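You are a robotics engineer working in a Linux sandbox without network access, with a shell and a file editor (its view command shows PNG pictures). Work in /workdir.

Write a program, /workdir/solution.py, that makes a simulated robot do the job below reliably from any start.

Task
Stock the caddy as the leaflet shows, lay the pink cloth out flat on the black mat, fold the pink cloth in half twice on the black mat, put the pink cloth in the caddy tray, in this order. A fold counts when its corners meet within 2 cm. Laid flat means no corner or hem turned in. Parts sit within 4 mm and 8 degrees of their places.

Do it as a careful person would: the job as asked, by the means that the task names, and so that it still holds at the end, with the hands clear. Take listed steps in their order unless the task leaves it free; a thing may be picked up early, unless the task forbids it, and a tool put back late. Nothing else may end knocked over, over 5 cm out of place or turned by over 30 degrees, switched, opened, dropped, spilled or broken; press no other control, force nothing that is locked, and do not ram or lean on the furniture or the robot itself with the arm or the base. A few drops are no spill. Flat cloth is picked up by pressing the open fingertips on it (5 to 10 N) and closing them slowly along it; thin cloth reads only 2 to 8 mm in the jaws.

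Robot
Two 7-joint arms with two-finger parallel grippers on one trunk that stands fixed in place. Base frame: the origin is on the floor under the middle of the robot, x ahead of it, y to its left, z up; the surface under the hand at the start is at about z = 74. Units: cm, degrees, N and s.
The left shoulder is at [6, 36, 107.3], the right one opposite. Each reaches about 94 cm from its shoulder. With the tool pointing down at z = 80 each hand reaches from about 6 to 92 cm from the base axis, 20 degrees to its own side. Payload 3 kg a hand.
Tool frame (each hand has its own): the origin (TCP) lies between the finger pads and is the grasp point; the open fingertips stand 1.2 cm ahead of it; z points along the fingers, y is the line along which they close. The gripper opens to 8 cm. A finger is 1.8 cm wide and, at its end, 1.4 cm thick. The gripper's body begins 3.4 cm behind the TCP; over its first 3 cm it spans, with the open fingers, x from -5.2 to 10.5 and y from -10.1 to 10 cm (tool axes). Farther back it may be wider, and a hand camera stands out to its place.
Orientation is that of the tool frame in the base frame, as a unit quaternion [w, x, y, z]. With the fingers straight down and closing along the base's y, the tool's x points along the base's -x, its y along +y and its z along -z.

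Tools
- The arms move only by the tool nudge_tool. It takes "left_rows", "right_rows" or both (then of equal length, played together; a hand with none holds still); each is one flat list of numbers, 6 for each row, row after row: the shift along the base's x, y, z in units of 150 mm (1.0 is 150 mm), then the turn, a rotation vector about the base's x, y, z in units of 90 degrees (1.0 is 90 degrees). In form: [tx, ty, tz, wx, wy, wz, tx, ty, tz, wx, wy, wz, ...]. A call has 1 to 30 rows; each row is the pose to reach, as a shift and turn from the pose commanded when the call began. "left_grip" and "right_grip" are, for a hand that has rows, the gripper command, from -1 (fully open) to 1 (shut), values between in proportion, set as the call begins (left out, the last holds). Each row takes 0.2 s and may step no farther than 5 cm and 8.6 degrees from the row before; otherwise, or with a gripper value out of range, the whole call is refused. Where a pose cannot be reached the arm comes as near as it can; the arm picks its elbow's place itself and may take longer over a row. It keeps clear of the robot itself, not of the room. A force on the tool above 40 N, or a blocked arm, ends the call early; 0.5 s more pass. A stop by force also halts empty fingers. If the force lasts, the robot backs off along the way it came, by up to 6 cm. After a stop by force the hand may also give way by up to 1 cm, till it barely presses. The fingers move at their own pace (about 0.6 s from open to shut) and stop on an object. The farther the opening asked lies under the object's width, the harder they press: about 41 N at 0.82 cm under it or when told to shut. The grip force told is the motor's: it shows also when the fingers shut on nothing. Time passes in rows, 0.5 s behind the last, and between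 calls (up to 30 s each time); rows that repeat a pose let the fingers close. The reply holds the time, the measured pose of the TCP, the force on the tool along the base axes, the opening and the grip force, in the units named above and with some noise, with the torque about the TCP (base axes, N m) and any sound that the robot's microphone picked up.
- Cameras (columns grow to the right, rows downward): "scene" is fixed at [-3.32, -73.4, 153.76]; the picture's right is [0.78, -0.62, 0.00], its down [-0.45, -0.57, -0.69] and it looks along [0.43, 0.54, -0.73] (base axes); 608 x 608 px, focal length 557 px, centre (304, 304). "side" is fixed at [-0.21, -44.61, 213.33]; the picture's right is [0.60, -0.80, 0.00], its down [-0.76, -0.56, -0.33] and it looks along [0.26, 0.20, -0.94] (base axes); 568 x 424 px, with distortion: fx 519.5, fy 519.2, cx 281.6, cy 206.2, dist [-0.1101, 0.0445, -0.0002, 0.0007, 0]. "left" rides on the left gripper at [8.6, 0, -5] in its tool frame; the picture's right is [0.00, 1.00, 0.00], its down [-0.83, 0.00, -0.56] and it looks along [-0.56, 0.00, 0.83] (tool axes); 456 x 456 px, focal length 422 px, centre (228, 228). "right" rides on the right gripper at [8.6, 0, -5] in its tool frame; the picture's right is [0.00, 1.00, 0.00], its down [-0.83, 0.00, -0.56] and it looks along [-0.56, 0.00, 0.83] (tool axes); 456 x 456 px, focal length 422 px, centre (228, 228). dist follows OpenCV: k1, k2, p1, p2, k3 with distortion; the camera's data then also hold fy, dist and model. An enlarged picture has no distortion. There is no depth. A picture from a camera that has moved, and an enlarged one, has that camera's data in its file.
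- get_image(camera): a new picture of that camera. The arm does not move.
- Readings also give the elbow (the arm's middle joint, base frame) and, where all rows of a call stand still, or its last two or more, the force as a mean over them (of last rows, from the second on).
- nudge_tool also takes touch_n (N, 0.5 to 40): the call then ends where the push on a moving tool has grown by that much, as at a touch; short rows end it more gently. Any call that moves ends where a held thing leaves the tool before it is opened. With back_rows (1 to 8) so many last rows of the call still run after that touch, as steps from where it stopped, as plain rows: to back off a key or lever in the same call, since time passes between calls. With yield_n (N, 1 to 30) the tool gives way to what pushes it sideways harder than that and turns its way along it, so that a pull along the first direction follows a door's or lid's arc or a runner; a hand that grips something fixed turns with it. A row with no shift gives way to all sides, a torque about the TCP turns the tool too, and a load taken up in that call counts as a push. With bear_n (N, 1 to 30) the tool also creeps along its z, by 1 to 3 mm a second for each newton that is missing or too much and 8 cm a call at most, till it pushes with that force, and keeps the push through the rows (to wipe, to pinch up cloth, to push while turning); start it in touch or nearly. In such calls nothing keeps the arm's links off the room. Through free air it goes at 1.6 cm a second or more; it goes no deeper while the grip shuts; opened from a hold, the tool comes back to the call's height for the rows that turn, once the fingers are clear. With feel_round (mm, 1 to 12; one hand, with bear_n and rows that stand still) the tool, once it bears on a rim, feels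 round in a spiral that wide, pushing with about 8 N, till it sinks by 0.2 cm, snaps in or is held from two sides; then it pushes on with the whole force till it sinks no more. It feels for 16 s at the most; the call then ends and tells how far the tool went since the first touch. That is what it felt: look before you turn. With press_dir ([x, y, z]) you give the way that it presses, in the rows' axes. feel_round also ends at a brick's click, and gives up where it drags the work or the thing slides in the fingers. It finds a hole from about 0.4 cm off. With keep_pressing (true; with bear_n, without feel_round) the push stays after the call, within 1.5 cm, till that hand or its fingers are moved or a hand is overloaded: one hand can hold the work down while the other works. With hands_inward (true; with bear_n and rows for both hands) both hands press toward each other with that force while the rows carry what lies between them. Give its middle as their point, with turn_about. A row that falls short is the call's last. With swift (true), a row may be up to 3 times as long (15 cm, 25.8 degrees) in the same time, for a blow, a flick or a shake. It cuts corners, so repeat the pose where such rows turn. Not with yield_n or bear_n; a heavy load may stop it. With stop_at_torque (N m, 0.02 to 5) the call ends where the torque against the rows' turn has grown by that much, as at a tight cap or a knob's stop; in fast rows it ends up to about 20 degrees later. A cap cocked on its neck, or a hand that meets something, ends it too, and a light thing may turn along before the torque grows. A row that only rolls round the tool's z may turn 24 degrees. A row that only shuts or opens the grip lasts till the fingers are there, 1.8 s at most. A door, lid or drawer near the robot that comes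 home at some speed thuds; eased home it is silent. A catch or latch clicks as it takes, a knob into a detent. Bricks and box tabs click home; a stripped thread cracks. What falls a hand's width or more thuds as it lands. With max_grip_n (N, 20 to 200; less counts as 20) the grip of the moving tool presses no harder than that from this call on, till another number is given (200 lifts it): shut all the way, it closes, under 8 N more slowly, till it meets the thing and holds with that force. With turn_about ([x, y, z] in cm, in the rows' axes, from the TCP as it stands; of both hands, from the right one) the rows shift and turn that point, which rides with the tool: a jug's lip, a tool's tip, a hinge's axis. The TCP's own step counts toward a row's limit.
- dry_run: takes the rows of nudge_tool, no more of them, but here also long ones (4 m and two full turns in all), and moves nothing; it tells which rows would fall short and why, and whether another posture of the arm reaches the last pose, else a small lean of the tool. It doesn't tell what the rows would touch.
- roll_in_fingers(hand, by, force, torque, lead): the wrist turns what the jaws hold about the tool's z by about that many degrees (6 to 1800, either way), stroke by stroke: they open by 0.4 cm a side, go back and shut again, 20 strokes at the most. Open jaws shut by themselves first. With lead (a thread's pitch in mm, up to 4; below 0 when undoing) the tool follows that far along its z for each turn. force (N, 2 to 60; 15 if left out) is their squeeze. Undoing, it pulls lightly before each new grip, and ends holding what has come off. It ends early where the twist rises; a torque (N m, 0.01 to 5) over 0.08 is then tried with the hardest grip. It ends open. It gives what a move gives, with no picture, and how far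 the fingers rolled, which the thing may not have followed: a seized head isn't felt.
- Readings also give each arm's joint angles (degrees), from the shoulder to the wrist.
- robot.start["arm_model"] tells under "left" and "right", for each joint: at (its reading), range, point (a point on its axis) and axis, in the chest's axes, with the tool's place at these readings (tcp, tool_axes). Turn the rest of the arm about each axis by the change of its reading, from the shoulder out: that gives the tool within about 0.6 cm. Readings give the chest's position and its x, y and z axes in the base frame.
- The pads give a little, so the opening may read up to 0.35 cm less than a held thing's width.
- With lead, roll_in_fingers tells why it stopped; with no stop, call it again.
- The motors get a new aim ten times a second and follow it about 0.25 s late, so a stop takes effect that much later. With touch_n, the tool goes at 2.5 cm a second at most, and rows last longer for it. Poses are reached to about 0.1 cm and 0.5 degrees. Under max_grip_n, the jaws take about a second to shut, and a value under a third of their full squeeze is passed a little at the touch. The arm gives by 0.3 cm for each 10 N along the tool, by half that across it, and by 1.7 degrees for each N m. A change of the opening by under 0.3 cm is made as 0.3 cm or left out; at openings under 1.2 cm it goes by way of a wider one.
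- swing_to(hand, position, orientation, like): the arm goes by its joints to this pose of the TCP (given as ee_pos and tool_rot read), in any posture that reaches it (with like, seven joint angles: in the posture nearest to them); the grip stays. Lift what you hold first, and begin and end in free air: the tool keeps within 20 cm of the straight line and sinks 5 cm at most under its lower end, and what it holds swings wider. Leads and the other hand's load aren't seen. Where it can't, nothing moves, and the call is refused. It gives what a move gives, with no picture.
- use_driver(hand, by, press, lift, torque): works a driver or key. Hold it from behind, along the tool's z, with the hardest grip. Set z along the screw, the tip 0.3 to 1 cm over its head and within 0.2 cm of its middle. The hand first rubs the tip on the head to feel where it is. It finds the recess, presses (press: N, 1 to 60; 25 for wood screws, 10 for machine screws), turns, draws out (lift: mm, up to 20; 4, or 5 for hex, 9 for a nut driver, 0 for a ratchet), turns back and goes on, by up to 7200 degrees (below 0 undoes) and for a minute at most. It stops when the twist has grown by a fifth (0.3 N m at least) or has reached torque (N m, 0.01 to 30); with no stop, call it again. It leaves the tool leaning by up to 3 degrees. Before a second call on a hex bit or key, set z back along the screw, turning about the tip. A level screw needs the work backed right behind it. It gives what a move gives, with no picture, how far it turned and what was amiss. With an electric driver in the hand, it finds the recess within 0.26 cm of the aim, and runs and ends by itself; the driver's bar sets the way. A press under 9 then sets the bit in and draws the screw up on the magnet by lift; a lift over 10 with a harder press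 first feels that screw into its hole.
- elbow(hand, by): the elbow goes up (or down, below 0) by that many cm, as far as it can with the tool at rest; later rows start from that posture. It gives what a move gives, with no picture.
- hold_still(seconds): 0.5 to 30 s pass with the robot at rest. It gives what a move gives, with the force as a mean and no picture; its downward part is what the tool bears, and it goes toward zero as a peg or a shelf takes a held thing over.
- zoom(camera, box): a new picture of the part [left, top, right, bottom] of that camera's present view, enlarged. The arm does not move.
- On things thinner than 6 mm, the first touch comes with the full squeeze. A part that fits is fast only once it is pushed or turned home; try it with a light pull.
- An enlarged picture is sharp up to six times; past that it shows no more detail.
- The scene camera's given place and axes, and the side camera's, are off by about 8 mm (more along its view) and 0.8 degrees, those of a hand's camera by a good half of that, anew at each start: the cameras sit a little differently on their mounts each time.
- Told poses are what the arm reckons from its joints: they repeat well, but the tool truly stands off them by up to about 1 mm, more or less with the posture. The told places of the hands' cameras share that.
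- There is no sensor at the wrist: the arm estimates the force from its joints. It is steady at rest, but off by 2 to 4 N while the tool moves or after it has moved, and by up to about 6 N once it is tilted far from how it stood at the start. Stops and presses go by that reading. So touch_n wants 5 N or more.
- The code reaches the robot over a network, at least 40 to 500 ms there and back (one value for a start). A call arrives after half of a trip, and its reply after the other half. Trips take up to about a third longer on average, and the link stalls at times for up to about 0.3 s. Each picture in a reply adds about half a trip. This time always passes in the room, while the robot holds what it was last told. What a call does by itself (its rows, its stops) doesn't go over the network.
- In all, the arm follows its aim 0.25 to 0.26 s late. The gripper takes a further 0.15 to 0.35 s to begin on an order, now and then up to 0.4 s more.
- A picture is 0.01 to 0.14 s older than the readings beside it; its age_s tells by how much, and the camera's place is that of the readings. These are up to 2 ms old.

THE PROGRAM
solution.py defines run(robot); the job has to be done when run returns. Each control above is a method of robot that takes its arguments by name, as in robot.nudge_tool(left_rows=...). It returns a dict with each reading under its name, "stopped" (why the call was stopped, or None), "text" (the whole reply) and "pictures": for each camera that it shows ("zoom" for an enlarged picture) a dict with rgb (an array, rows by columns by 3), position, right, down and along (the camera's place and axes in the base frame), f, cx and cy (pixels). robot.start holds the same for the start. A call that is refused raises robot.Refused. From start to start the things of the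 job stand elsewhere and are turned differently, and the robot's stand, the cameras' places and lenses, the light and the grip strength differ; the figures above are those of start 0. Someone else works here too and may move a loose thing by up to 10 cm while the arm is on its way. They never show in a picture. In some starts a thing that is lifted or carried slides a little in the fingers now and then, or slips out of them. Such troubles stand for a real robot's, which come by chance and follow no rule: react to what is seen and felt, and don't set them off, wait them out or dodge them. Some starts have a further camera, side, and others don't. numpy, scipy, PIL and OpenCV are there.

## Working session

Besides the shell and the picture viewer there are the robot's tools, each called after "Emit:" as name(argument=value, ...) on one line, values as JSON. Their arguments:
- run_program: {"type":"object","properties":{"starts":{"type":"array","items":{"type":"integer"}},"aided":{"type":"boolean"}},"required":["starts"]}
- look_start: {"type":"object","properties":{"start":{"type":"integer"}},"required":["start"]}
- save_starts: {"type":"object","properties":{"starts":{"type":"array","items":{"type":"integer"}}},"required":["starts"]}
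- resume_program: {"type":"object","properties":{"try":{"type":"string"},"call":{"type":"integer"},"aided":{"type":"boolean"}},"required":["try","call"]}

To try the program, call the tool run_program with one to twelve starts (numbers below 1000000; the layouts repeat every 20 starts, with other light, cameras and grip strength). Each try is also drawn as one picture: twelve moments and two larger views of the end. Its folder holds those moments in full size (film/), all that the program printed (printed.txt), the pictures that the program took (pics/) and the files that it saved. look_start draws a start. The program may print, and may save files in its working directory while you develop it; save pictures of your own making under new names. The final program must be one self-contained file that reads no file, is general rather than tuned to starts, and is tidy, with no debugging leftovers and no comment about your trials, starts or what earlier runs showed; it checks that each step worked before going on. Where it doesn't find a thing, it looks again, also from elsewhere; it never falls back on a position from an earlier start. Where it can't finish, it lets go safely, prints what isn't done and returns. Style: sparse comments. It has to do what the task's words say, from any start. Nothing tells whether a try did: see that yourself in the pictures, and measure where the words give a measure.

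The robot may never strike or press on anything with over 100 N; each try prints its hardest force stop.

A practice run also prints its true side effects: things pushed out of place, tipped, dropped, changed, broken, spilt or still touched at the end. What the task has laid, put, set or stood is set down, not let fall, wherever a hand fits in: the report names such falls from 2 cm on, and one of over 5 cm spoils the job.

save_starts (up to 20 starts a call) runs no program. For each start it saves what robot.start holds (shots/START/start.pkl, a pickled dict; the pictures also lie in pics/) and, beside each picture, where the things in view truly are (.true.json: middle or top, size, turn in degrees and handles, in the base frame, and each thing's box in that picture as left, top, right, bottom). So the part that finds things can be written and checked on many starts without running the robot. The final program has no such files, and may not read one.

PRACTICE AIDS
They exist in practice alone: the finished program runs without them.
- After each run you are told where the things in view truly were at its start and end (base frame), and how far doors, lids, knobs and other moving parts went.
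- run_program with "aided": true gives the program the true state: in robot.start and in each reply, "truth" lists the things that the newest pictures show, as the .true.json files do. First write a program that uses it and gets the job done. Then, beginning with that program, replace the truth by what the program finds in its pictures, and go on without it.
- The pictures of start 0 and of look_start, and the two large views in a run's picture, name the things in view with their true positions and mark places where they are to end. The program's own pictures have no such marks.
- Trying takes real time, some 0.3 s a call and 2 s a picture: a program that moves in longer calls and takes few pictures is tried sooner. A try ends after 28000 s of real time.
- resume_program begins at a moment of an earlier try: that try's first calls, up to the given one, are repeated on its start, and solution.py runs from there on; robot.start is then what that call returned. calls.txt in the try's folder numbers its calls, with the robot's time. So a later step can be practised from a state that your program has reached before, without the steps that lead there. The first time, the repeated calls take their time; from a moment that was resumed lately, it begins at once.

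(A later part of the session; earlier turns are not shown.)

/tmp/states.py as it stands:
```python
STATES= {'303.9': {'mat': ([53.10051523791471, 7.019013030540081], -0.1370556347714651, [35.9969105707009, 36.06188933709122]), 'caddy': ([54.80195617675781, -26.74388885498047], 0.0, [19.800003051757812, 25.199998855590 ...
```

View /workdir/runs/059_start12/film.png

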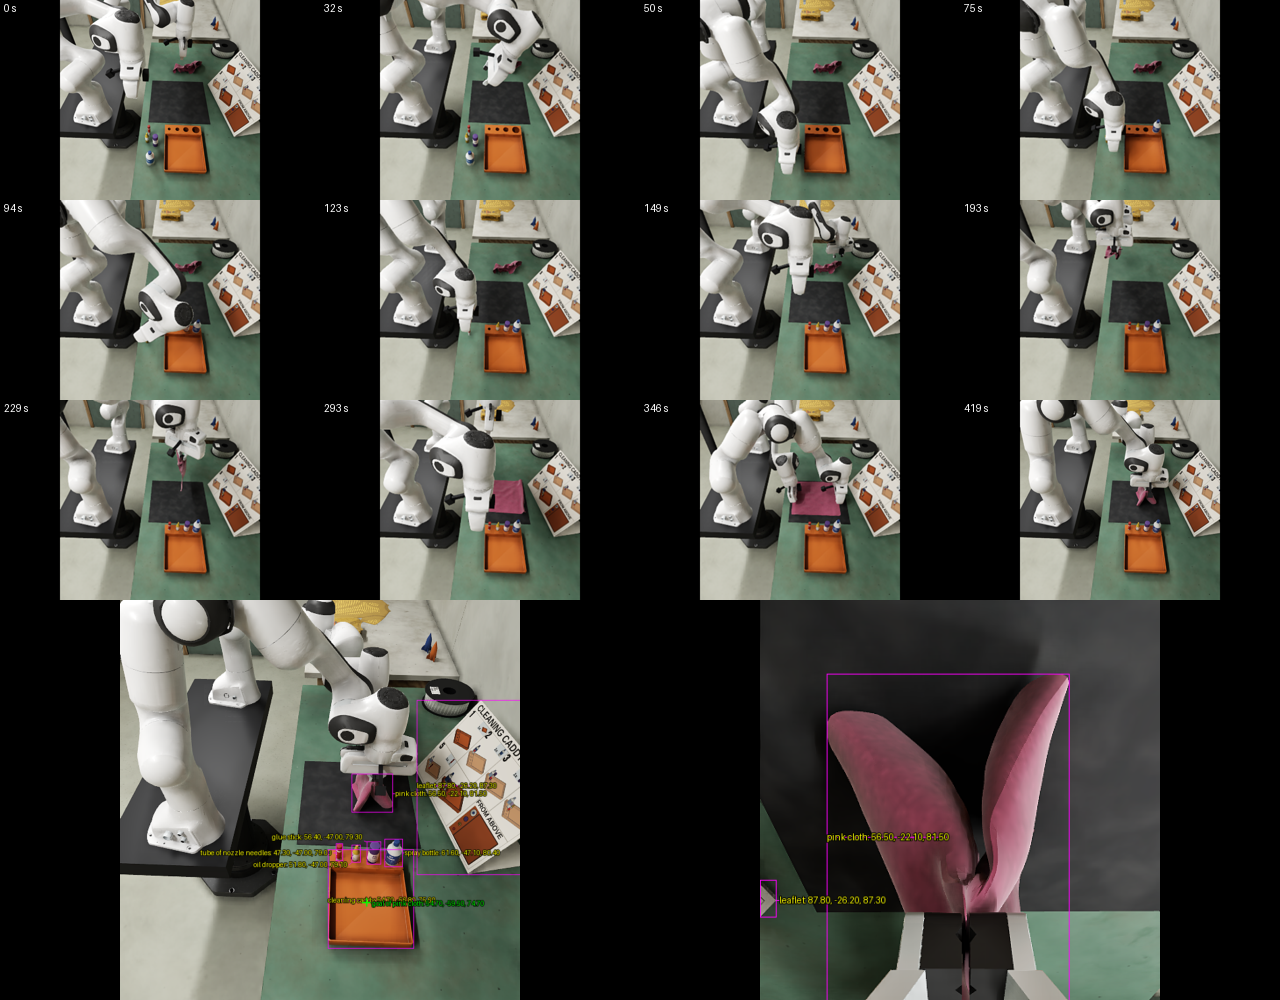

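```bash
cd /workdir && wc -l src2/*.py && cat mk2.sh && cat src2/a_base.py src2/b_vision.py
```

```text
  197 src2/a_base.py
  261 src2/b_vision.py
  100 src2/c_bench.py
  128 src2/d_stock.py
  105 src2/e_shape.py
  170 src2/f_hands.py
  152 src2/g_spread.py
  114 src2/h_fold.py
   22 src2/t_air.py
   41 src2/t_data.py
   63 src2/t_dev.py
    7 src2/t_pile.py
   11 src2/t_run.py
   16 src2/t_stock.py
   30 src2/t_x.py
 1417 total
#!/bin/bash
# mk2.sh testfile [try:call ...]
cd /workdir; T=${1:-src2/t_run.py}; shift
python3 - "$@" > /tmp/states.py <<'PY'
import sys
S={}
for a in sys.argv[1:]:
    r,c=a.split(':'); t=[l.split()[1] for l in open(f'/workdir/runs/{r}/calls.txt') if l.split()[0]==c][0]
    S[t]=eval([l for l in open(f'/workdir/runs/{r}/log.txt') if l.startswith('STATE')][0][6:])
print('STATES=',repr(S))
PY
cat src2/[a-s]_*.py /tmp/states.py src2/t_dev.py $T > solution.py; python3 -m pyflakes solution.py 2>/dev/null | grep -v "imported but" ; python3 -c "import ast;ast.parse(open('/workdir/solution.py').read())"
"""Stocks the caddy, lays the pink cloth flat, folds it twice and puts it in the tray. Units: cm, degrees, N."""
from collections import namedtuple

import cv2
import numpy as np
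from scipy import ndimage, optimize
from scipy.spatial.transform import Rotation

LEFT, RIGHT = "left", "right"
HANDS = (LEFT, RIGHT)
SIDE = {LEFT: 1, RIGHT: -1}
OTHER = {LEFT: RIGHT, RIGHT: LEFT}
SHOULDER = {LEFT: np.array([6.0, 36.0, 107.3]), RIGHT: np.array([6.0, -36.0, 107.3])}
TOOL_DOWN = Rotation.from_quat([0, 1, 0, 0])
CAMERA_IN_TOOL = np.array([8.6, 0.0, -5.0])
CAMERA_TILT = 34.2
FINGERTIP = 1.2


class Failed(Exception):
    """A step did not work."""


def vec(*values):
    return np.array(values, float)


def norm(v):
    return float(np.linalg.norm(v))


def unit(v):
    return np.asarray(v, float) / max(norm(v), 1e-9)


def heading(degrees):
    return vec(np.cos(np.radians(degrees)), np.sin(np.radians(degrees)))


def bearing(v):
    return float(np.degrees(np.arctan2(v[1], v[0])))


def wrap(angle, period=360.0):
    return (angle + period / 2) % period - period / 2


def cross(a, b):
    return a[..., 0] * b[..., 1] - a[..., 1] * b[..., 0]


def pose(xy, z, yaw=0.0, pitch=0.0, roll=0.0):
    """Fingers down at yaw, pitch, roll 0; pitch tips them toward the heading, away from the hand camera."""
    return vec(xy[0], xy[1], z, yaw, pitch, roll)


def attitude(p):
    return Rotation.from_euler("ZYX", [p[3], -p[4], p[5]], degrees=True) * TOOL_DOWN


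def stretch_of(hand, p):
    """How far the wrist is from the shoulder in this pose."""
    fingers = attitude(p).apply([0, 0, 1])
    flange = p[:3] - 20.7 * fingers - SHOULDER[hand]
    axial = flange @ fingers
    return float(np.hypot(axial, norm(flange - axial * fingers) - 8.8))


def leaned(hand, p, most=30, sideways=True):
    """The pose, with the fingers tipped away from the shoulder or toward it as far as the arm's reach asks for."""
    outward = heading(bearing(p[:2] - SHOULDER[hand][:2]) - p[3]) * (1 if stretch_of(hand, p) > 45 else -1)
    outward = outward if sideways else vec(np.sign(outward[0]), 0)
    for lean in range(0, most + 1, 2):
        tipped = p + vec(0, 0, 0, 0, *outward * lean)
        if 25 < stretch_of(hand, tipped) < 69.5:
            break
    return tipped


def usable_yaw(hand, xy, yaw):
    """The same heading as a yaw that the last joint can take at this place, or None."""
    outward = bearing(np.asarray(xy) - SHOULDER[hand][:2])
    turn = wrap(SIDE[hand] * (yaw - outward) + 45) - 45
    return outward + SIDE[hand] * turn if -185 < turn < 95 else None


def look_pose(hand, xy, z, distance, yaw=0.0, off_centre=8):
    """A pose whose camera looks at (xy, z) from this distance, as steeply as the arm's reach allows."""
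    outward = bearing(xy - SHOULDER[hand][:2])
    for tilt in range(0, 56, 4):
        for turn in (yaw,) if tilt <= off_centre else (yaw, outward):
            back = np.radians(max(0, tilt - off_centre))
            p = pose(xy - heading(turn) * distance * np.sin(back), z + distance * np.cos(back), turn, tilt - CAMERA_TILT)
            p[:3] -= attitude(p).apply(CAMERA_IN_TOOL)
            if stretch_of(hand, p) < 68.5:
                return p
    return p


def shifted(p, dx=0.0, dy=0.0, dz=0.0):
    return p + vec(dx, dy, dz, 0, 0, 0)


def at_height(p, z):
    return shifted(p, dz=z - p[2])


class Arms:
    """Moves the hands along straight paths through absolute poses."""

    def __init__(self, robot):
        self.robot = robot
        self.reading = robot.start
        self.aim = {h: self.measured(h, 0.0) for h in HANDS}

    def measured(self, hand, near_yaw=None):
        w, x, y, z = self.reading[hand + "_tool_rot"]
        yaw, pitch, roll = (Rotation.from_quat([x, y, z, w]) * TOOL_DOWN.inv()).as_euler("ZYX", degrees=True)
        near_yaw = self.aim[hand][3] if near_yaw is None else near_yaw
        return vec(*self.reading[hand + "_ee_pos"], near_yaw + wrap(yaw - near_yaw), -pitch, roll)

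    def width(self, hand):
        return self.reading[hand + "_width"]

    def force(self, hand):
        return vec(*self.reading[hand + "_contact_force"])

    def _samples(self, paths, step, turn):
        rows = {h: [] for h in paths}
        last = {h: self.aim[h] for h in paths}
        for goals in zip(*paths.values()):
            goals = dict(zip(paths, goals))
            n = max(max(norm((goals[h] - last[h])[:3]) / step, norm((goals[h] - last[h])[3:]) / turn) for h in paths)
            n = max(1, int(np.ceil(n - 1e-6)))
            for h in paths:
                rows[h] += [last[h] + (goals[h] - last[h]) * k / n for k in range(1, n + 1)]
            last = goals
        return rows

    def _rows(self, hand, poses):
        start = self.aim[hand]
        turns = [(attitude(p) * attitude(start).inv()).as_rotvec(degrees=True) for p in poses]
        return [float(v) for p, w in zip(poses, turns) for v in (*(p - start)[:3] / 15, *w / 90)]

    def follow(self, paths, step=4.5, turn=7.5, opening=None, **options):
        """Plays one list of poses per hand together. Returns why it stopped, or None."""
        rows = self._samples(paths, step, turn)
        total, done = len(next(iter(rows.values()))), 0
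        while done < total:
            count = min(30, total - done, int(165 / turn))
            call = dict(options)
            for h in paths:
                call[h + "_rows"] = self._rows(h, rows[h][done:done + count])
                if opening is not None:
                    call[h + "_grip"] = float(np.clip(1 - opening / 4, -1, 1))
            self.reading = self.robot.nudge_tool(**call)
            done += count
            stopped = self.reading["stopped"]
            for h in paths:
                self.aim[h] = rows[h][done - 1]
                now = self.measured(h)
                off = max(norm((now - self.aim[h])[:3]), norm((now - self.aim[h])[3:]) / 5)
                if stopped or off > 0.4 or "bear_n" in options:
                    self.aim[h] = now
                if off > 1.5 and not stopped and "bear_n" not in options:
                    stopped = "out of reach"
            if stopped:
                return stopped
        return None

    def move(self, hand, *poses, **options):
        return self.follow({hand: poses}, **options)

    def swing(self, hand, p, joints):
        x, y, z, w = attitude(p).as_quat()
        try:
            self.reading = self.robot.swing_to(hand=hand, position=p[:3].tolist(), orientation=[w, x, y, z],
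                                               like=joints.tolist())
            self.aim[hand] = self.measured(hand, p[3])
        except self.robot.Refused as refusal:
            print(f"the {hand} arm keeps its posture: {refusal}")

    def set_opening(self, hands, opening, rows=1, **options):
        return self.follow({h: [self.aim[h]] * rows for h in hands}, opening=opening, **options)

    def wait(self, seconds):
        self.reading = self.robot.hold_still(seconds=seconds)

    def picture(self, camera):
        return self.robot.get_image(camera=camera)["pictures"][camera]

    def settle(self, hand):
        """Takes out what the hand stands off its aim, in free air."""
        goal = self.aim[hand]
        if norm((self.measured(hand) - goal)[:2]) > 0.06:
            self.aim[hand] = self.measured(hand)
            self.move(hand, shifted(goal, dz=0.4), goal)


# ---------------------------------------------------------------- pictures

TABLE = 74.0
MAT_TOP = TABLE + 0.3
DECK = TABLE + 3.3


class View:
    """A picture of a hand camera. mount is the camera's shift and turn from its told place, in its own axes."""

    def __init__(self, picture, mount, opening=8.0):
        self.rgb = np.asarray(picture["rgb"], np.float32)[..., :3]
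        self.smooth = cv2.GaussianBlur(self.rgb, (0, 0), 0.8)
        self.hsv = cv2.cvtColor(self.smooth, cv2.COLOR_RGB2HSV)
        self.f = picture["f"]
        self.centre = vec(picture["cx"], picture["cy"]) - 0.5
        self.told_place = vec(*picture["position"])
        self.told_axes = np.array([picture["right"], picture["down"], picture["along"]], float).T
        self.remount(mount)
        rows, cols = np.indices(self.rgb.shape[:2])
        across, down = np.abs(cols - self.centre[0]) / self.f, (rows - self.centre[1]) / self.f
        self.clear = (down < 0.27) | (across < (opening / 2 - 0.4) / 11)

    def remount(self, mount):
        self.place = self.told_place + self.told_axes @ mount[:3]
        self.axes = self.told_axes @ Rotation.from_rotvec(mount[3:], degrees=True).as_matrix()

    def project(self, xy, z):
        xy = np.asarray(xy, float)
        points = np.concatenate([xy, np.broadcast_to(z, xy.shape[:-1])[..., None]], -1)
        local = (points - self.place) @ self.axes
        return self.centre + self.f * local[..., :2] / np.maximum(local[..., 2:], 1e-3)

    def ground(self, pixels, z):
        flat = (np.asarray(pixels, float) - self.centre) / self.f
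        rays = np.concatenate([flat, np.ones_like(flat[..., :1])], -1) @ self.axes.T
        return self.place[:2] + rays[..., :2] * ((z - self.place[2]) / np.minimum(rays[..., 2], -1e-3))[..., None]

    def sample(self, image, xy, z):
        """The image's values at points of the level z (xy: rows by columns by 2); 0 outside the picture."""
        return cv2.remap(image.astype(np.float32), self.project(xy, z).astype(np.float32), None, cv2.INTER_LINEAR)

    def sees(self, xy, z):
        return self.sample(self.clear, xy, z) > 0.99

    def hue_mask(self, low, high, saturation):
        hue, sat, value = cv2.split(self.hsv)
        return ((hue - low) % 360 <= (high - low) % 360) & (sat > saturation) & (value > 20) & self.clear

    def table_mask(self):
        return self.hue_mask(72, 190, 0.1)

    def dark_mask(self):
        rgb, table = self.smooth, self.table_mask()
        level = np.median(rgb[table][:, 1]) if table.sum() > 500 else 140.0
        spread = rgb.max(2) - rgb.min(2)
        return (rgb[..., 1] < 0.68 * level) & (spread < 0.24 * rgb.max(2) + 2) & self.clear


class Plan:
    """A grid over a part of a level plane; rows run along x and columns along y."""

    def __init__(self, centre, half, cell):
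        self.cell = cell
        self.origin = np.asarray(centre, float) - half
        steps = np.arange(int(2 * half / cell) + 1) * cell
        self.xy = self.origin + np.stack(np.meshgrid(steps, steps, indexing="ij"), -1)

    def outlines(self, mask):
        """The outlines of the mask's pieces, largest first, counter-clockwise."""
        found, _ = cv2.findContours(mask.astype(np.uint8), cv2.RETR_EXTERNAL, cv2.CHAIN_APPROX_NONE)
        found = [self.origin + c[:, 0, ::-1] * self.cell for c in sorted(found, key=cv2.contourArea, reverse=True)]
        return [c if signed_area(c) > 0 else c[::-1] for c in found if len(c) > 8]

    def disc(self, radius):
        n = 2 * int(round(radius / self.cell)) + 1
        return cv2.getStructuringElement(cv2.MORPH_ELLIPSE, (n, n))

    def opened(self, mask, radius):
        return cv2.morphologyEx(mask.astype(np.uint8), cv2.MORPH_OPEN, self.disc(radius)) > 0

    def closed(self, mask, radius):
        return cv2.morphologyEx(mask.astype(np.uint8), cv2.MORPH_CLOSE, self.disc(radius)) > 0

    def at(self, image, xy):
        index = np.clip(np.round((np.asarray(xy) - self.origin) / self.cell).astype(int), 0, len(image) - 1)
        return image[index[..., 0], index[..., 1]]


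def signed_area(outline):
    return float(cross(outline, np.roll(outline, -1, 0)).sum() / 2)


class Box:
    """A rectangle on the table. Its u axis is the one nearest to the base's x."""

    def __init__(self, centre, yaw, size):
        quarter = round(yaw / 90)
        self.centre = np.asarray(centre, float)
        self.yaw = yaw - 90 * quarter
        self.size = np.asarray(size, float)[::-1 if quarter % 2 else 1]
        self.u, self.v = heading(self.yaw), heading(self.yaw + 90)

    @classmethod
    def around(cls, points):
        centre, size, yaw = cv2.minAreaRect(np.asarray(points, np.float32))
        return cls(centre, yaw, size)

    def point(self, u, v):
        return self.centre + np.multiply.outer(u, self.u) + np.multiply.outer(v, self.v)

    def local(self, xy):
        return (np.asarray(xy) - self.centre) @ np.array([self.u, self.v]).T

    def sides(self):
        """The outward normal, distance from the middle and half length of each side."""
        a, b = self.size / 2
        return [(self.u, a, b), (self.v, b, a), (-self.u, a, b), (-self.v, b, a)]


def find_mat(views):
    """The box round the largest dark patch that the table surrounds, and whether all of it was in view."""
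    plan = Plan((60, 0), 75, 0.4)
    dark = sum(v.sample(v.dark_mask(), plan.xy, MAT_TOP) for v in views)
    table = sum(v.sample(v.table_mask(), plan.xy, MAT_TOP) for v in views)
    seen = sum(v.sees(plan.xy, MAT_TOP).astype(int) for v in views)
    best, best_score = (None, False), 0
    for outline in plan.outlines(plan.opened(plan.closed(dark > 0.45 * np.maximum(seen, 1), 0.4), 2.0))[:6]:
        box = Box.around(outline)
        rims = [box.centre + n * (d + 1.8) + np.outer(np.linspace(-h, h, 20), (-n[1], n[0])) for n, d, h in box.sides()]
        framed = [np.mean(plan.at(table, rim) > 0.5) for rim in rims]
        score = signed_area(outline) * np.mean(framed) ** 2
        if box.size.max() < 48 and score > max(best_score, 30):
            best, best_score = (box, min(framed) > 0.3 and box.size.min() > 0.9 * box.size.max()), score
    return best


def mat_edge_pixels(view, mat, window):
    """For each side of the mat, the pixels at which its edge shows against the table."""
    across = np.arange(-window - 0.6, window + 0.6, 0.04)
    dark, table = view.dark_mask(), view.table_mask()
    found = []
    for normal, distance, half in mat.sides():
        along = np.arange(-half + 2, half - 2, 0.8)
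        xy = mat.centre + np.outer(along, (-normal[1], normal[0]))[:, None] + np.outer(distance + across, normal)
        green = view.sample(view.rgb[..., 1], xy, MAT_TOP)
        inside, outside = view.sample(dark, xy, MAT_TOP), view.sample(table, xy, MAT_TOP)
        slope = ndimage.gaussian_filter1d(green, 2.5, axis=1, order=1)
        fit = (np.roll(inside, 12, 1) > 0.9) & (np.roll(outside, -12, 1) > 0.9)
        slope = np.where(fit, slope, 0)[:, 14:-14]
        peak = slope.argmax(1)
        good = slope.max(1) > 1.5
        found.append(view.project(xy[np.arange(len(xy)), peak + 14][good], MAT_TOP))
    return found


def calibrate(views, mat, mounts):
    """Fits the hand cameras' mounts and the mat's place so that all views agree on the mat's edges."""
    def unpack(x):
        return Box(x[12:14], x[14], x[15:17]), {LEFT: x[:6], RIGHT: x[6:12]}

    def residuals(x):
        box, trial = unpack(x)
        errors = [x[:12] / 0.45]
        for (hand, view), sides in zip(views, edges):
            view.remount(trial[hand])
            for (normal, distance, _), pixels in zip(box.sides(), sides):
                flank_shows = (view.place[:2] - box.centre) @ normal > distance
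                xy = view.ground(pixels, TABLE if flank_shows else MAT_TOP)
                errors.append(((xy - box.centre) @ normal - distance) / 0.15)
        return np.concatenate(errors)

    x = np.concatenate([mounts[LEFT], mounts[RIGHT], mat.centre, [mat.yaw], mat.size])
    for window in (2.2, 0.6):
        mat, mounts = unpack(x)
        for hand, view in views:
            view.remount(mounts[hand])
        edges = [mat_edge_pixels(view, mat, window) for _, view in views]
        x = optimize.least_squares(residuals, x, loss="soft_l1", f_scale=1.0).x
    errors = np.abs(residuals(x)[12:]) * 0.15
    return (*unpack(x), float(np.median(errors)) if len(errors) > 150 else np.inf)


def find_caddy(view):
    """The box round the caddy and whether all of it is in view."""
    plan = Plan(view.ground(view.centre, DECK), 45, 0.2)
    orange = view.sample(view.hue_mask(8, 42, 0.5), plan.xy, DECK) > 0.5
    inner = cv2.erode(view.sees(plan.xy, DECK).astype(np.uint8), plan.disc(0.6))
    for outline in plan.outlines(plan.opened(plan.closed(orange, 0.6), 1.6))[:1]:
        if signed_area(outline) > 60:
            return Box.around(outline), plan.at(inner, outline).mean() > 0.97
    return None, False


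def find_hole(view, near, radius, search):
    """The middle of the hole of this radius in the caddy's deck within search of near, or None."""
    plan = Plan(near, search + radius + 1, 0.08)
    light = np.log(view.sample(view.smooth[..., :2].sum(2), plan.xy, DECK) + 20)
    deck = view.sample(view.hue_mask(8, 46, 0.4), plan.xy, DECK)
    spokes = np.array([heading(a) for a in np.arange(0, 360, 10)])
    score = np.zeros_like(light)
    for spoke in spokes:
        inner, outer = (tuple(-np.round(spoke * (radius + d) / plan.cell).astype(int)) for d in (-0.16, 0.16))
        step = np.roll(light, outer, (0, 1)) - np.roll(light, inner, (0, 1))
        score += np.clip(step / 0.25, -1, 1) * np.roll(deck, outer, (0, 1)) / len(spokes)
    score[np.linalg.norm(plan.xy - near, axis=2) > search] = 0
    if score.max() < 0.65:
        return None
    centre = plan.xy.reshape(-1, 2)[score.argmax()]
    xy = centre + spokes[:, None] * (radius + np.arange(-0.45, 0.45, 0.02))[:, None]
    slope = ndimage.gaussian_filter1d(view.sample(view.rgb[..., :2].sum(2), xy, DECK), 2.5, axis=1, order=1)[:, 8:-8]
    rim = xy[np.arange(len(xy)), slope.argmax(1) + 8]
    fit = optimize.least_squares(lambda c: np.linalg.norm(rim - c[:2], axis=1) - c[2], [*centre, radius],
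                                 loss="cauchy", f_scale=0.03).x
    return fit[:2] if abs(fit[2] - radius) < 0.12 else None


# cap: heights and radii of the coloured top; grip: the TCP's height over the part's foot; hole: its hole's radius
Part = namedtuple("Part", "name hue saturation cap diameter height grip hole")
PARTS = (
    Part("spray bottle", (200, 242), 0.3, ((10.1, 0.72), (11.5, 0.72)), 3.8, 11.5, 8.4, 2.0),
    Part("glue stick", (246, 305), 0.2, ((5.8, 1.35), (9.2, 1.35)), 2.7, 9.2, 8.5, 1.45),
    Part("oil dropper", (33, 66), 0.42, ((5.2, 0.95), (6.2, 0.95), (8.8, 0.3)), 1.9, 8.8, 6.1, 1.05),
    Part("tube of needles", (345, 15), 0.42, ((3.4, 0.7), (8.6, 0.75)), 1.5, 8.6, 7.0, 0.8),
)


def part_mask(view, part):
    low, high = part.hue
    orange = view.hue_mask(12, 40, 0.6)
    if 30 < low < 60 and orange.sum() > 4000:
        low = max(low, np.median(view.hsv[orange][:, 0]) + 8)
    return view.hue_mask(low, high, part.saturation)


def find_part(view, part, foot=TABLE):
    """Places where the part may stand, best first, each with how well a patch of its colour matches its cap."""
    level = foot + np.mean([z for z, _ in part.cap])
    scale = view.f / norm(view.place - vec(*view.ground(view.centre, level), level))
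    gap = cv2.getStructuringElement(cv2.MORPH_ELLIPSE, (2 * int(0.2 * scale) + 1,) * 2)
    mask = cv2.morphologyEx(part_mask(view, part).astype(np.uint8), cv2.MORPH_CLOSE, gap)
    mask = cv2.morphologyEx(mask, cv2.MORPH_OPEN, gap)
    _, labels, stats, centroids = cv2.connectedComponentsWithStats(mask)
    ring = np.array([heading(a) for a in range(0, 360, 15)])
    places = []
    for k in np.argsort(-stats[1:, cv2.CC_STAT_AREA])[:8] + 1:
        area = stats[k, cv2.CC_STAT_AREA]
        target = xy = view.ground(centroids[k], level)
        if area < 20 or norm(xy - view.place[:2]) > 70:
            continue
        for _ in range(3):
            cap = np.concatenate([view.project(xy + r * ring, foot + z) for z, r in part.cap])
            hull = cv2.convexHull(cap.astype(np.float32))
            m = cv2.moments(hull)
            xy = xy + target - view.ground(vec(m["m10"], m["m01"]) / m["m00"], level)
        model = cv2.fillConvexPoly(np.zeros_like(mask), np.round(hull * 16).astype(np.int32), 1, shift=4) > 0
        common = (model & (labels == k)).sum()
        places.append((xy, common / (max(model.sum(), m["m00"]) + area - common)))
    return sorted((p for p in places if p[1] > 0.12), key=lambda p: -p[1])
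```

```bash
cd /workdir && cat src2/c_bench.py src2/d_stock.py
```

```text
# ---------------------------------------------------------------- the bench

CLEAR = TABLE + 17


class Bench:
    """Finds the mat and the caddy, and learns how the hand cameras sit."""

    def __init__(self, robot):
        self.arms = Arms(robot)
        self.mounts = {h: np.zeros(6) for h in HANDS}
        self.postures = {}
        self.mat = self.caddy = None

    def view(self, hand):
        return View(self.arms.picture(hand), self.mounts[hand], self.arms.width(hand))

    def travel(self, goals, height=CLEAR, exact=True, **options):
        """Takes the hands to their goals by way of a safe height."""
        paths = {}
        for hand, goal in goals.items():
            start = self.arms.aim[hand]
            paths[hand] = [at_height(start, max(start[2], height)), at_height(goal, max(goal[2], height)), goal]
        keep = [k for k in range(3) if k == 1 or any(norm(p[k] - (p[1] if k else self.arms.aim[h])) > 0.01
                                                     for h, p in paths.items())]
        stopped = self.arms.follow({h: [p[k] for k in keep] for h, p in paths.items()}, **options)
        if stopped and exact:
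            raise Failed(f"the hand did not get to its place: {stopped}")

    def look(self, hand, xy, z, distance, **options):
        self.travel({hand: look_pose(hand, xy, z, distance, **options)}, exact=False, opening=8)
        return self.view(hand)

    def rest_pose(self, hand):
        return pose((42, 46 * SIDE[hand]), 110)

    def rest(self, *hands):
        """Takes the hands out of the way, and back to their usual posture if the elbow has wandered."""
        self.travel({h: self.rest_pose(h) for h in hands}, exact=False, opening=8)
        for hand in hands:
            joints = vec(*self.arms.reading[hand + "_joint angles"])
            if np.abs(joints - self.postures.setdefault(hand, joints)).max() > 45:
                self.arms.swing(hand, self.rest_pose(hand), self.postures[hand])

    def survey(self):
        self.arms.follow({h: [at_height(self.arms.aim[h], 112), pose((46, y), 122, 0, -22)]
                          for h, y in ((LEFT, 14), (RIGHT, -28))}, opening=8)
        views = [(h, self.view(h)) for h in HANDS]
        mat, whole = find_mat([v for _, v in views])
        for spot in (vec(65, 0), vec(55, 30), vec(55, -40), vec(75, 20), vec(75, -20)):
            if whole:
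                break
            spot = spot if mat is None else (mat.centre * 3 + spot) / 4
            hand = LEFT if spot[1] > 0 else RIGHT
            self.rest(OTHER[hand])
            views.append((hand, self.look(hand, spot, TABLE, 58)))
            mat, whole = find_mat([v for _, v in views])
        if not whole:
            raise Failed("the black mat was not found")
        self.mat = mat
        for spread in (0, 3):
            views += self.corner_views(spread)
            self.mat, self.mounts, error = calibrate(views, mat, self.mounts)
            if error < 0.08:
                return
        raise Failed("the hand cameras could not be lined up with the mat")

    def corner_views(self, spread):
        """Both hands look at the mat's near corners from several sides and heights."""
        views = []
        for yaw, distance, pitch in ((-60, 32, None), (-60, 0, 0), (0, 22, None), (60, 0, 0), (60, 32, None), (0, 46, None)):
            goals = {}
            for hand in HANDS:
                corner = self.mat.point(-self.mat.size[0] / 2, SIDE[hand] * self.mat.size[1] / 2)
                spot = corner + vec(5 + spread, SIDE[hand])
                if pitch is None:
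                    goals[hand] = look_pose(hand, spot, TABLE, max(distance, 28), yaw)
                else:
                    goals[hand] = pose(spot - 6 * heading(yaw) + vec(3, 0), CLEAR + 2, yaw, pitch)
            if goals[LEFT][1] - goals[RIGHT][1] > 30:
                self.travel(goals, exact=False)
                views += [(h, self.view(h)) for h in HANDS]
        return views

    def locate_caddy(self):
        self.rest(LEFT)
        guess = self.mat.point(0, -self.mat.size[1]) if self.caddy is None else self.caddy.centre
        for offset in ((-6, 0), (0, -15), (10, 10), (-15, 15)):
            view = self.look(RIGHT, guess + offset, TABLE, 54)
            box, whole = find_caddy(view)
            if whole:
                self.caddy = box
                return view
            guess = guess if box is None else box.centre
        raise Failed("the caddy was not found")

    def in_caddy(self, xy, margin=0.0):
        return bool((np.abs(self.caddy.local(xy)) < self.caddy.size / 2 + margin).all())


# ---------------------------------------------------------------- stocking the caddy

HOLE_FLOOR = TABLE + 0.7


class Stocker:
    """Stands each part in the hole of its size, in the leaflet's order, with the right hand."""

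    def __init__(self, bench):
        self.bench, self.arms = bench, bench.arms
        self.places, self.holes = {}, {}

    def run(self):
        self.overview()
        for part in PARTS:
            for _ in range(6):
                try:
                    self.stock(part)
                    break
                except Failed as trouble:
                    print(f"{part.name}: {trouble}; trying again")
                    self.arms.set_opening([RIGHT], min(8, part.diameter + 2), rows=2)
                    self.overview()
            else:
                raise Failed(f"the {part.name} is not in the caddy")

    def overview(self):
        view = self.bench.locate_caddy()
        for part in PARTS:
            hole = find_hole(view, self.bench.caddy.centre, part.hole, 15)
            if hole is not None:
                self.holes[part] = hole
            places = self.loose(view, part)
            if places:
                self.places[part] = places[0]
        self.last_overview = view

    def loose(self, view, part):
        return [xy for xy, _ in find_part(view, part) if not self.bench.in_caddy(xy)]

    def look_down(self, xy, z, yaw=0.0):
        return self.bench.look(RIGHT, xy, z, 23, yaw=yaw, off_centre=20)

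    def stock(self, part):
        if part not in self.holes:
            raise Failed("its hole was not seen")
        view = self.look_down(self.holes[part], DECK + 2)
        if self.seated(view, part):
            return
        hole = find_hole(view, self.holes[part], part.hole, 2.0)
        if hole is None:
            raise Failed("its hole is not where it was")
        self.holes[part] = hole
        self.pick(part, *self.locate(part))
        self.insert(part)
        if not self.seated(self.look_down(hole, DECK + 2), part):
            raise Failed("it does not stand in its hole")
        self.places[part] = hole

    def seated(self, view, part):
        return any(match > 0.5 and norm(xy - self.holes[part]) < 0.7 for xy, match in find_part(view, part, HOLE_FLOOR))

    def candidates(self, part):
        yield from self.loose(self.last_overview, part)[:3]
        for u, v in ((-16, 0), (-12, -22), (-12, 22), (5, -24), (8, 20)):
            yield from self.loose(self.bench.look(RIGHT, self.bench.caddy.point(u, v), TABLE, 44), part)[:2]

    def locate(self, part):
        """Where the part stands, seen from straight above, and the yaw to take it with."""
        for xy in self.candidates(part):
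            for _ in range(3):
                yaw = self.grasp_yaw(part, xy)
                view = self.look_down(xy, TABLE + part.height - 2, yaw)
                found = [(p, match) for p, match in find_part(view, part) if match > 0.3 and not self.bench.in_caddy(p)]
                if not found:
                    break
                xy, match = found[0]
                if norm(xy - view.place[:2]) < 1.2:
                    if match > 0.62:
                        return xy, yaw
                    break
        raise Failed("it was not found standing")

    def neighbours(self, part):
        return [(xy, other) for other, xy in self.places.items() if other != part]

    def grasp_yaw(self, part, xy):
        """The yaw nearest to straight ahead at which the fingers keep clear of the other parts."""
        def room(yaw):
            tips = [xy + side * (part.diameter / 2 + d) * heading(yaw + 90) for side in (-1, 1) for d in (1.5, 3)]
            return min([2.2] + [norm(t - q) - other.diameter / 2 for t in tips for q, other in self.neighbours(part)])
        return max(range(-45, 135, 15), key=lambda yaw: room(yaw) - abs(yaw) / 300)

    def pick(self, part, xy, yaw):
        grasp = pose(xy, TABLE + part.grip, yaw)
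        self.bench.travel({RIGHT: at_height(grasp, TABLE + 15)}, height=TABLE + 15, opening=part.diameter + 2)
        if not any(norm(p - xy) < 1.1 for p, _ in find_part(self.bench.view(RIGHT), part)):
            raise Failed("it has been moved")
        self.arms.settle(RIGHT)
        if self.arms.move(RIGHT, grasp, step=1.0, touch_n=6):
            raise Failed("the fingers met something on the way down")
        self.arms.set_opening([RIGHT], 0, rows=3)
        if abs(self.arms.width(RIGHT) - part.diameter) > 0.5:
            raise Failed(f"the jaws closed to {self.arms.width(RIGHT)} cm")

    def check_hold(self, part):
        if self.arms.width(RIGHT) < part.diameter - 0.6:
            raise Failed("it slipped out of the fingers")

    def insert(self, part):
        start, hole = self.arms.aim[RIGHT], self.holes[part]
        way = np.linspace(start[:2], hole, 30)
        tops = [HOLE_FLOOR + other.height for q, other in self.neighbours(part)
                if np.linalg.norm(way - q, axis=1).min() < 5.5]
        height = max(tops + [DECK]) + 1.5 + part.grip
        self.bench.travel({RIGHT: pose(hole, DECK + 0.7 + part.grip, self.bench.caddy.yaw)}, height=height, step=3)
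        self.check_hold(part)
        self.arms.settle(RIGHT)
        bottom = HOLE_FLOOR + part.grip
        self.arms.move(RIGHT, at_height(self.arms.aim[RIGHT], bottom - 0.5), step=0.3, touch_n=6)
        for radius in (4, 8):
            if self.arms.aim[RIGHT][2] < bottom + 1.2:
                break
            self.arms.move(RIGHT, self.arms.aim[RIGHT], bear_n=10, feel_round=radius)
            self.check_hold(part)
        self.arms.set_opening([RIGHT], part.diameter + 1.2, rows=2)
```

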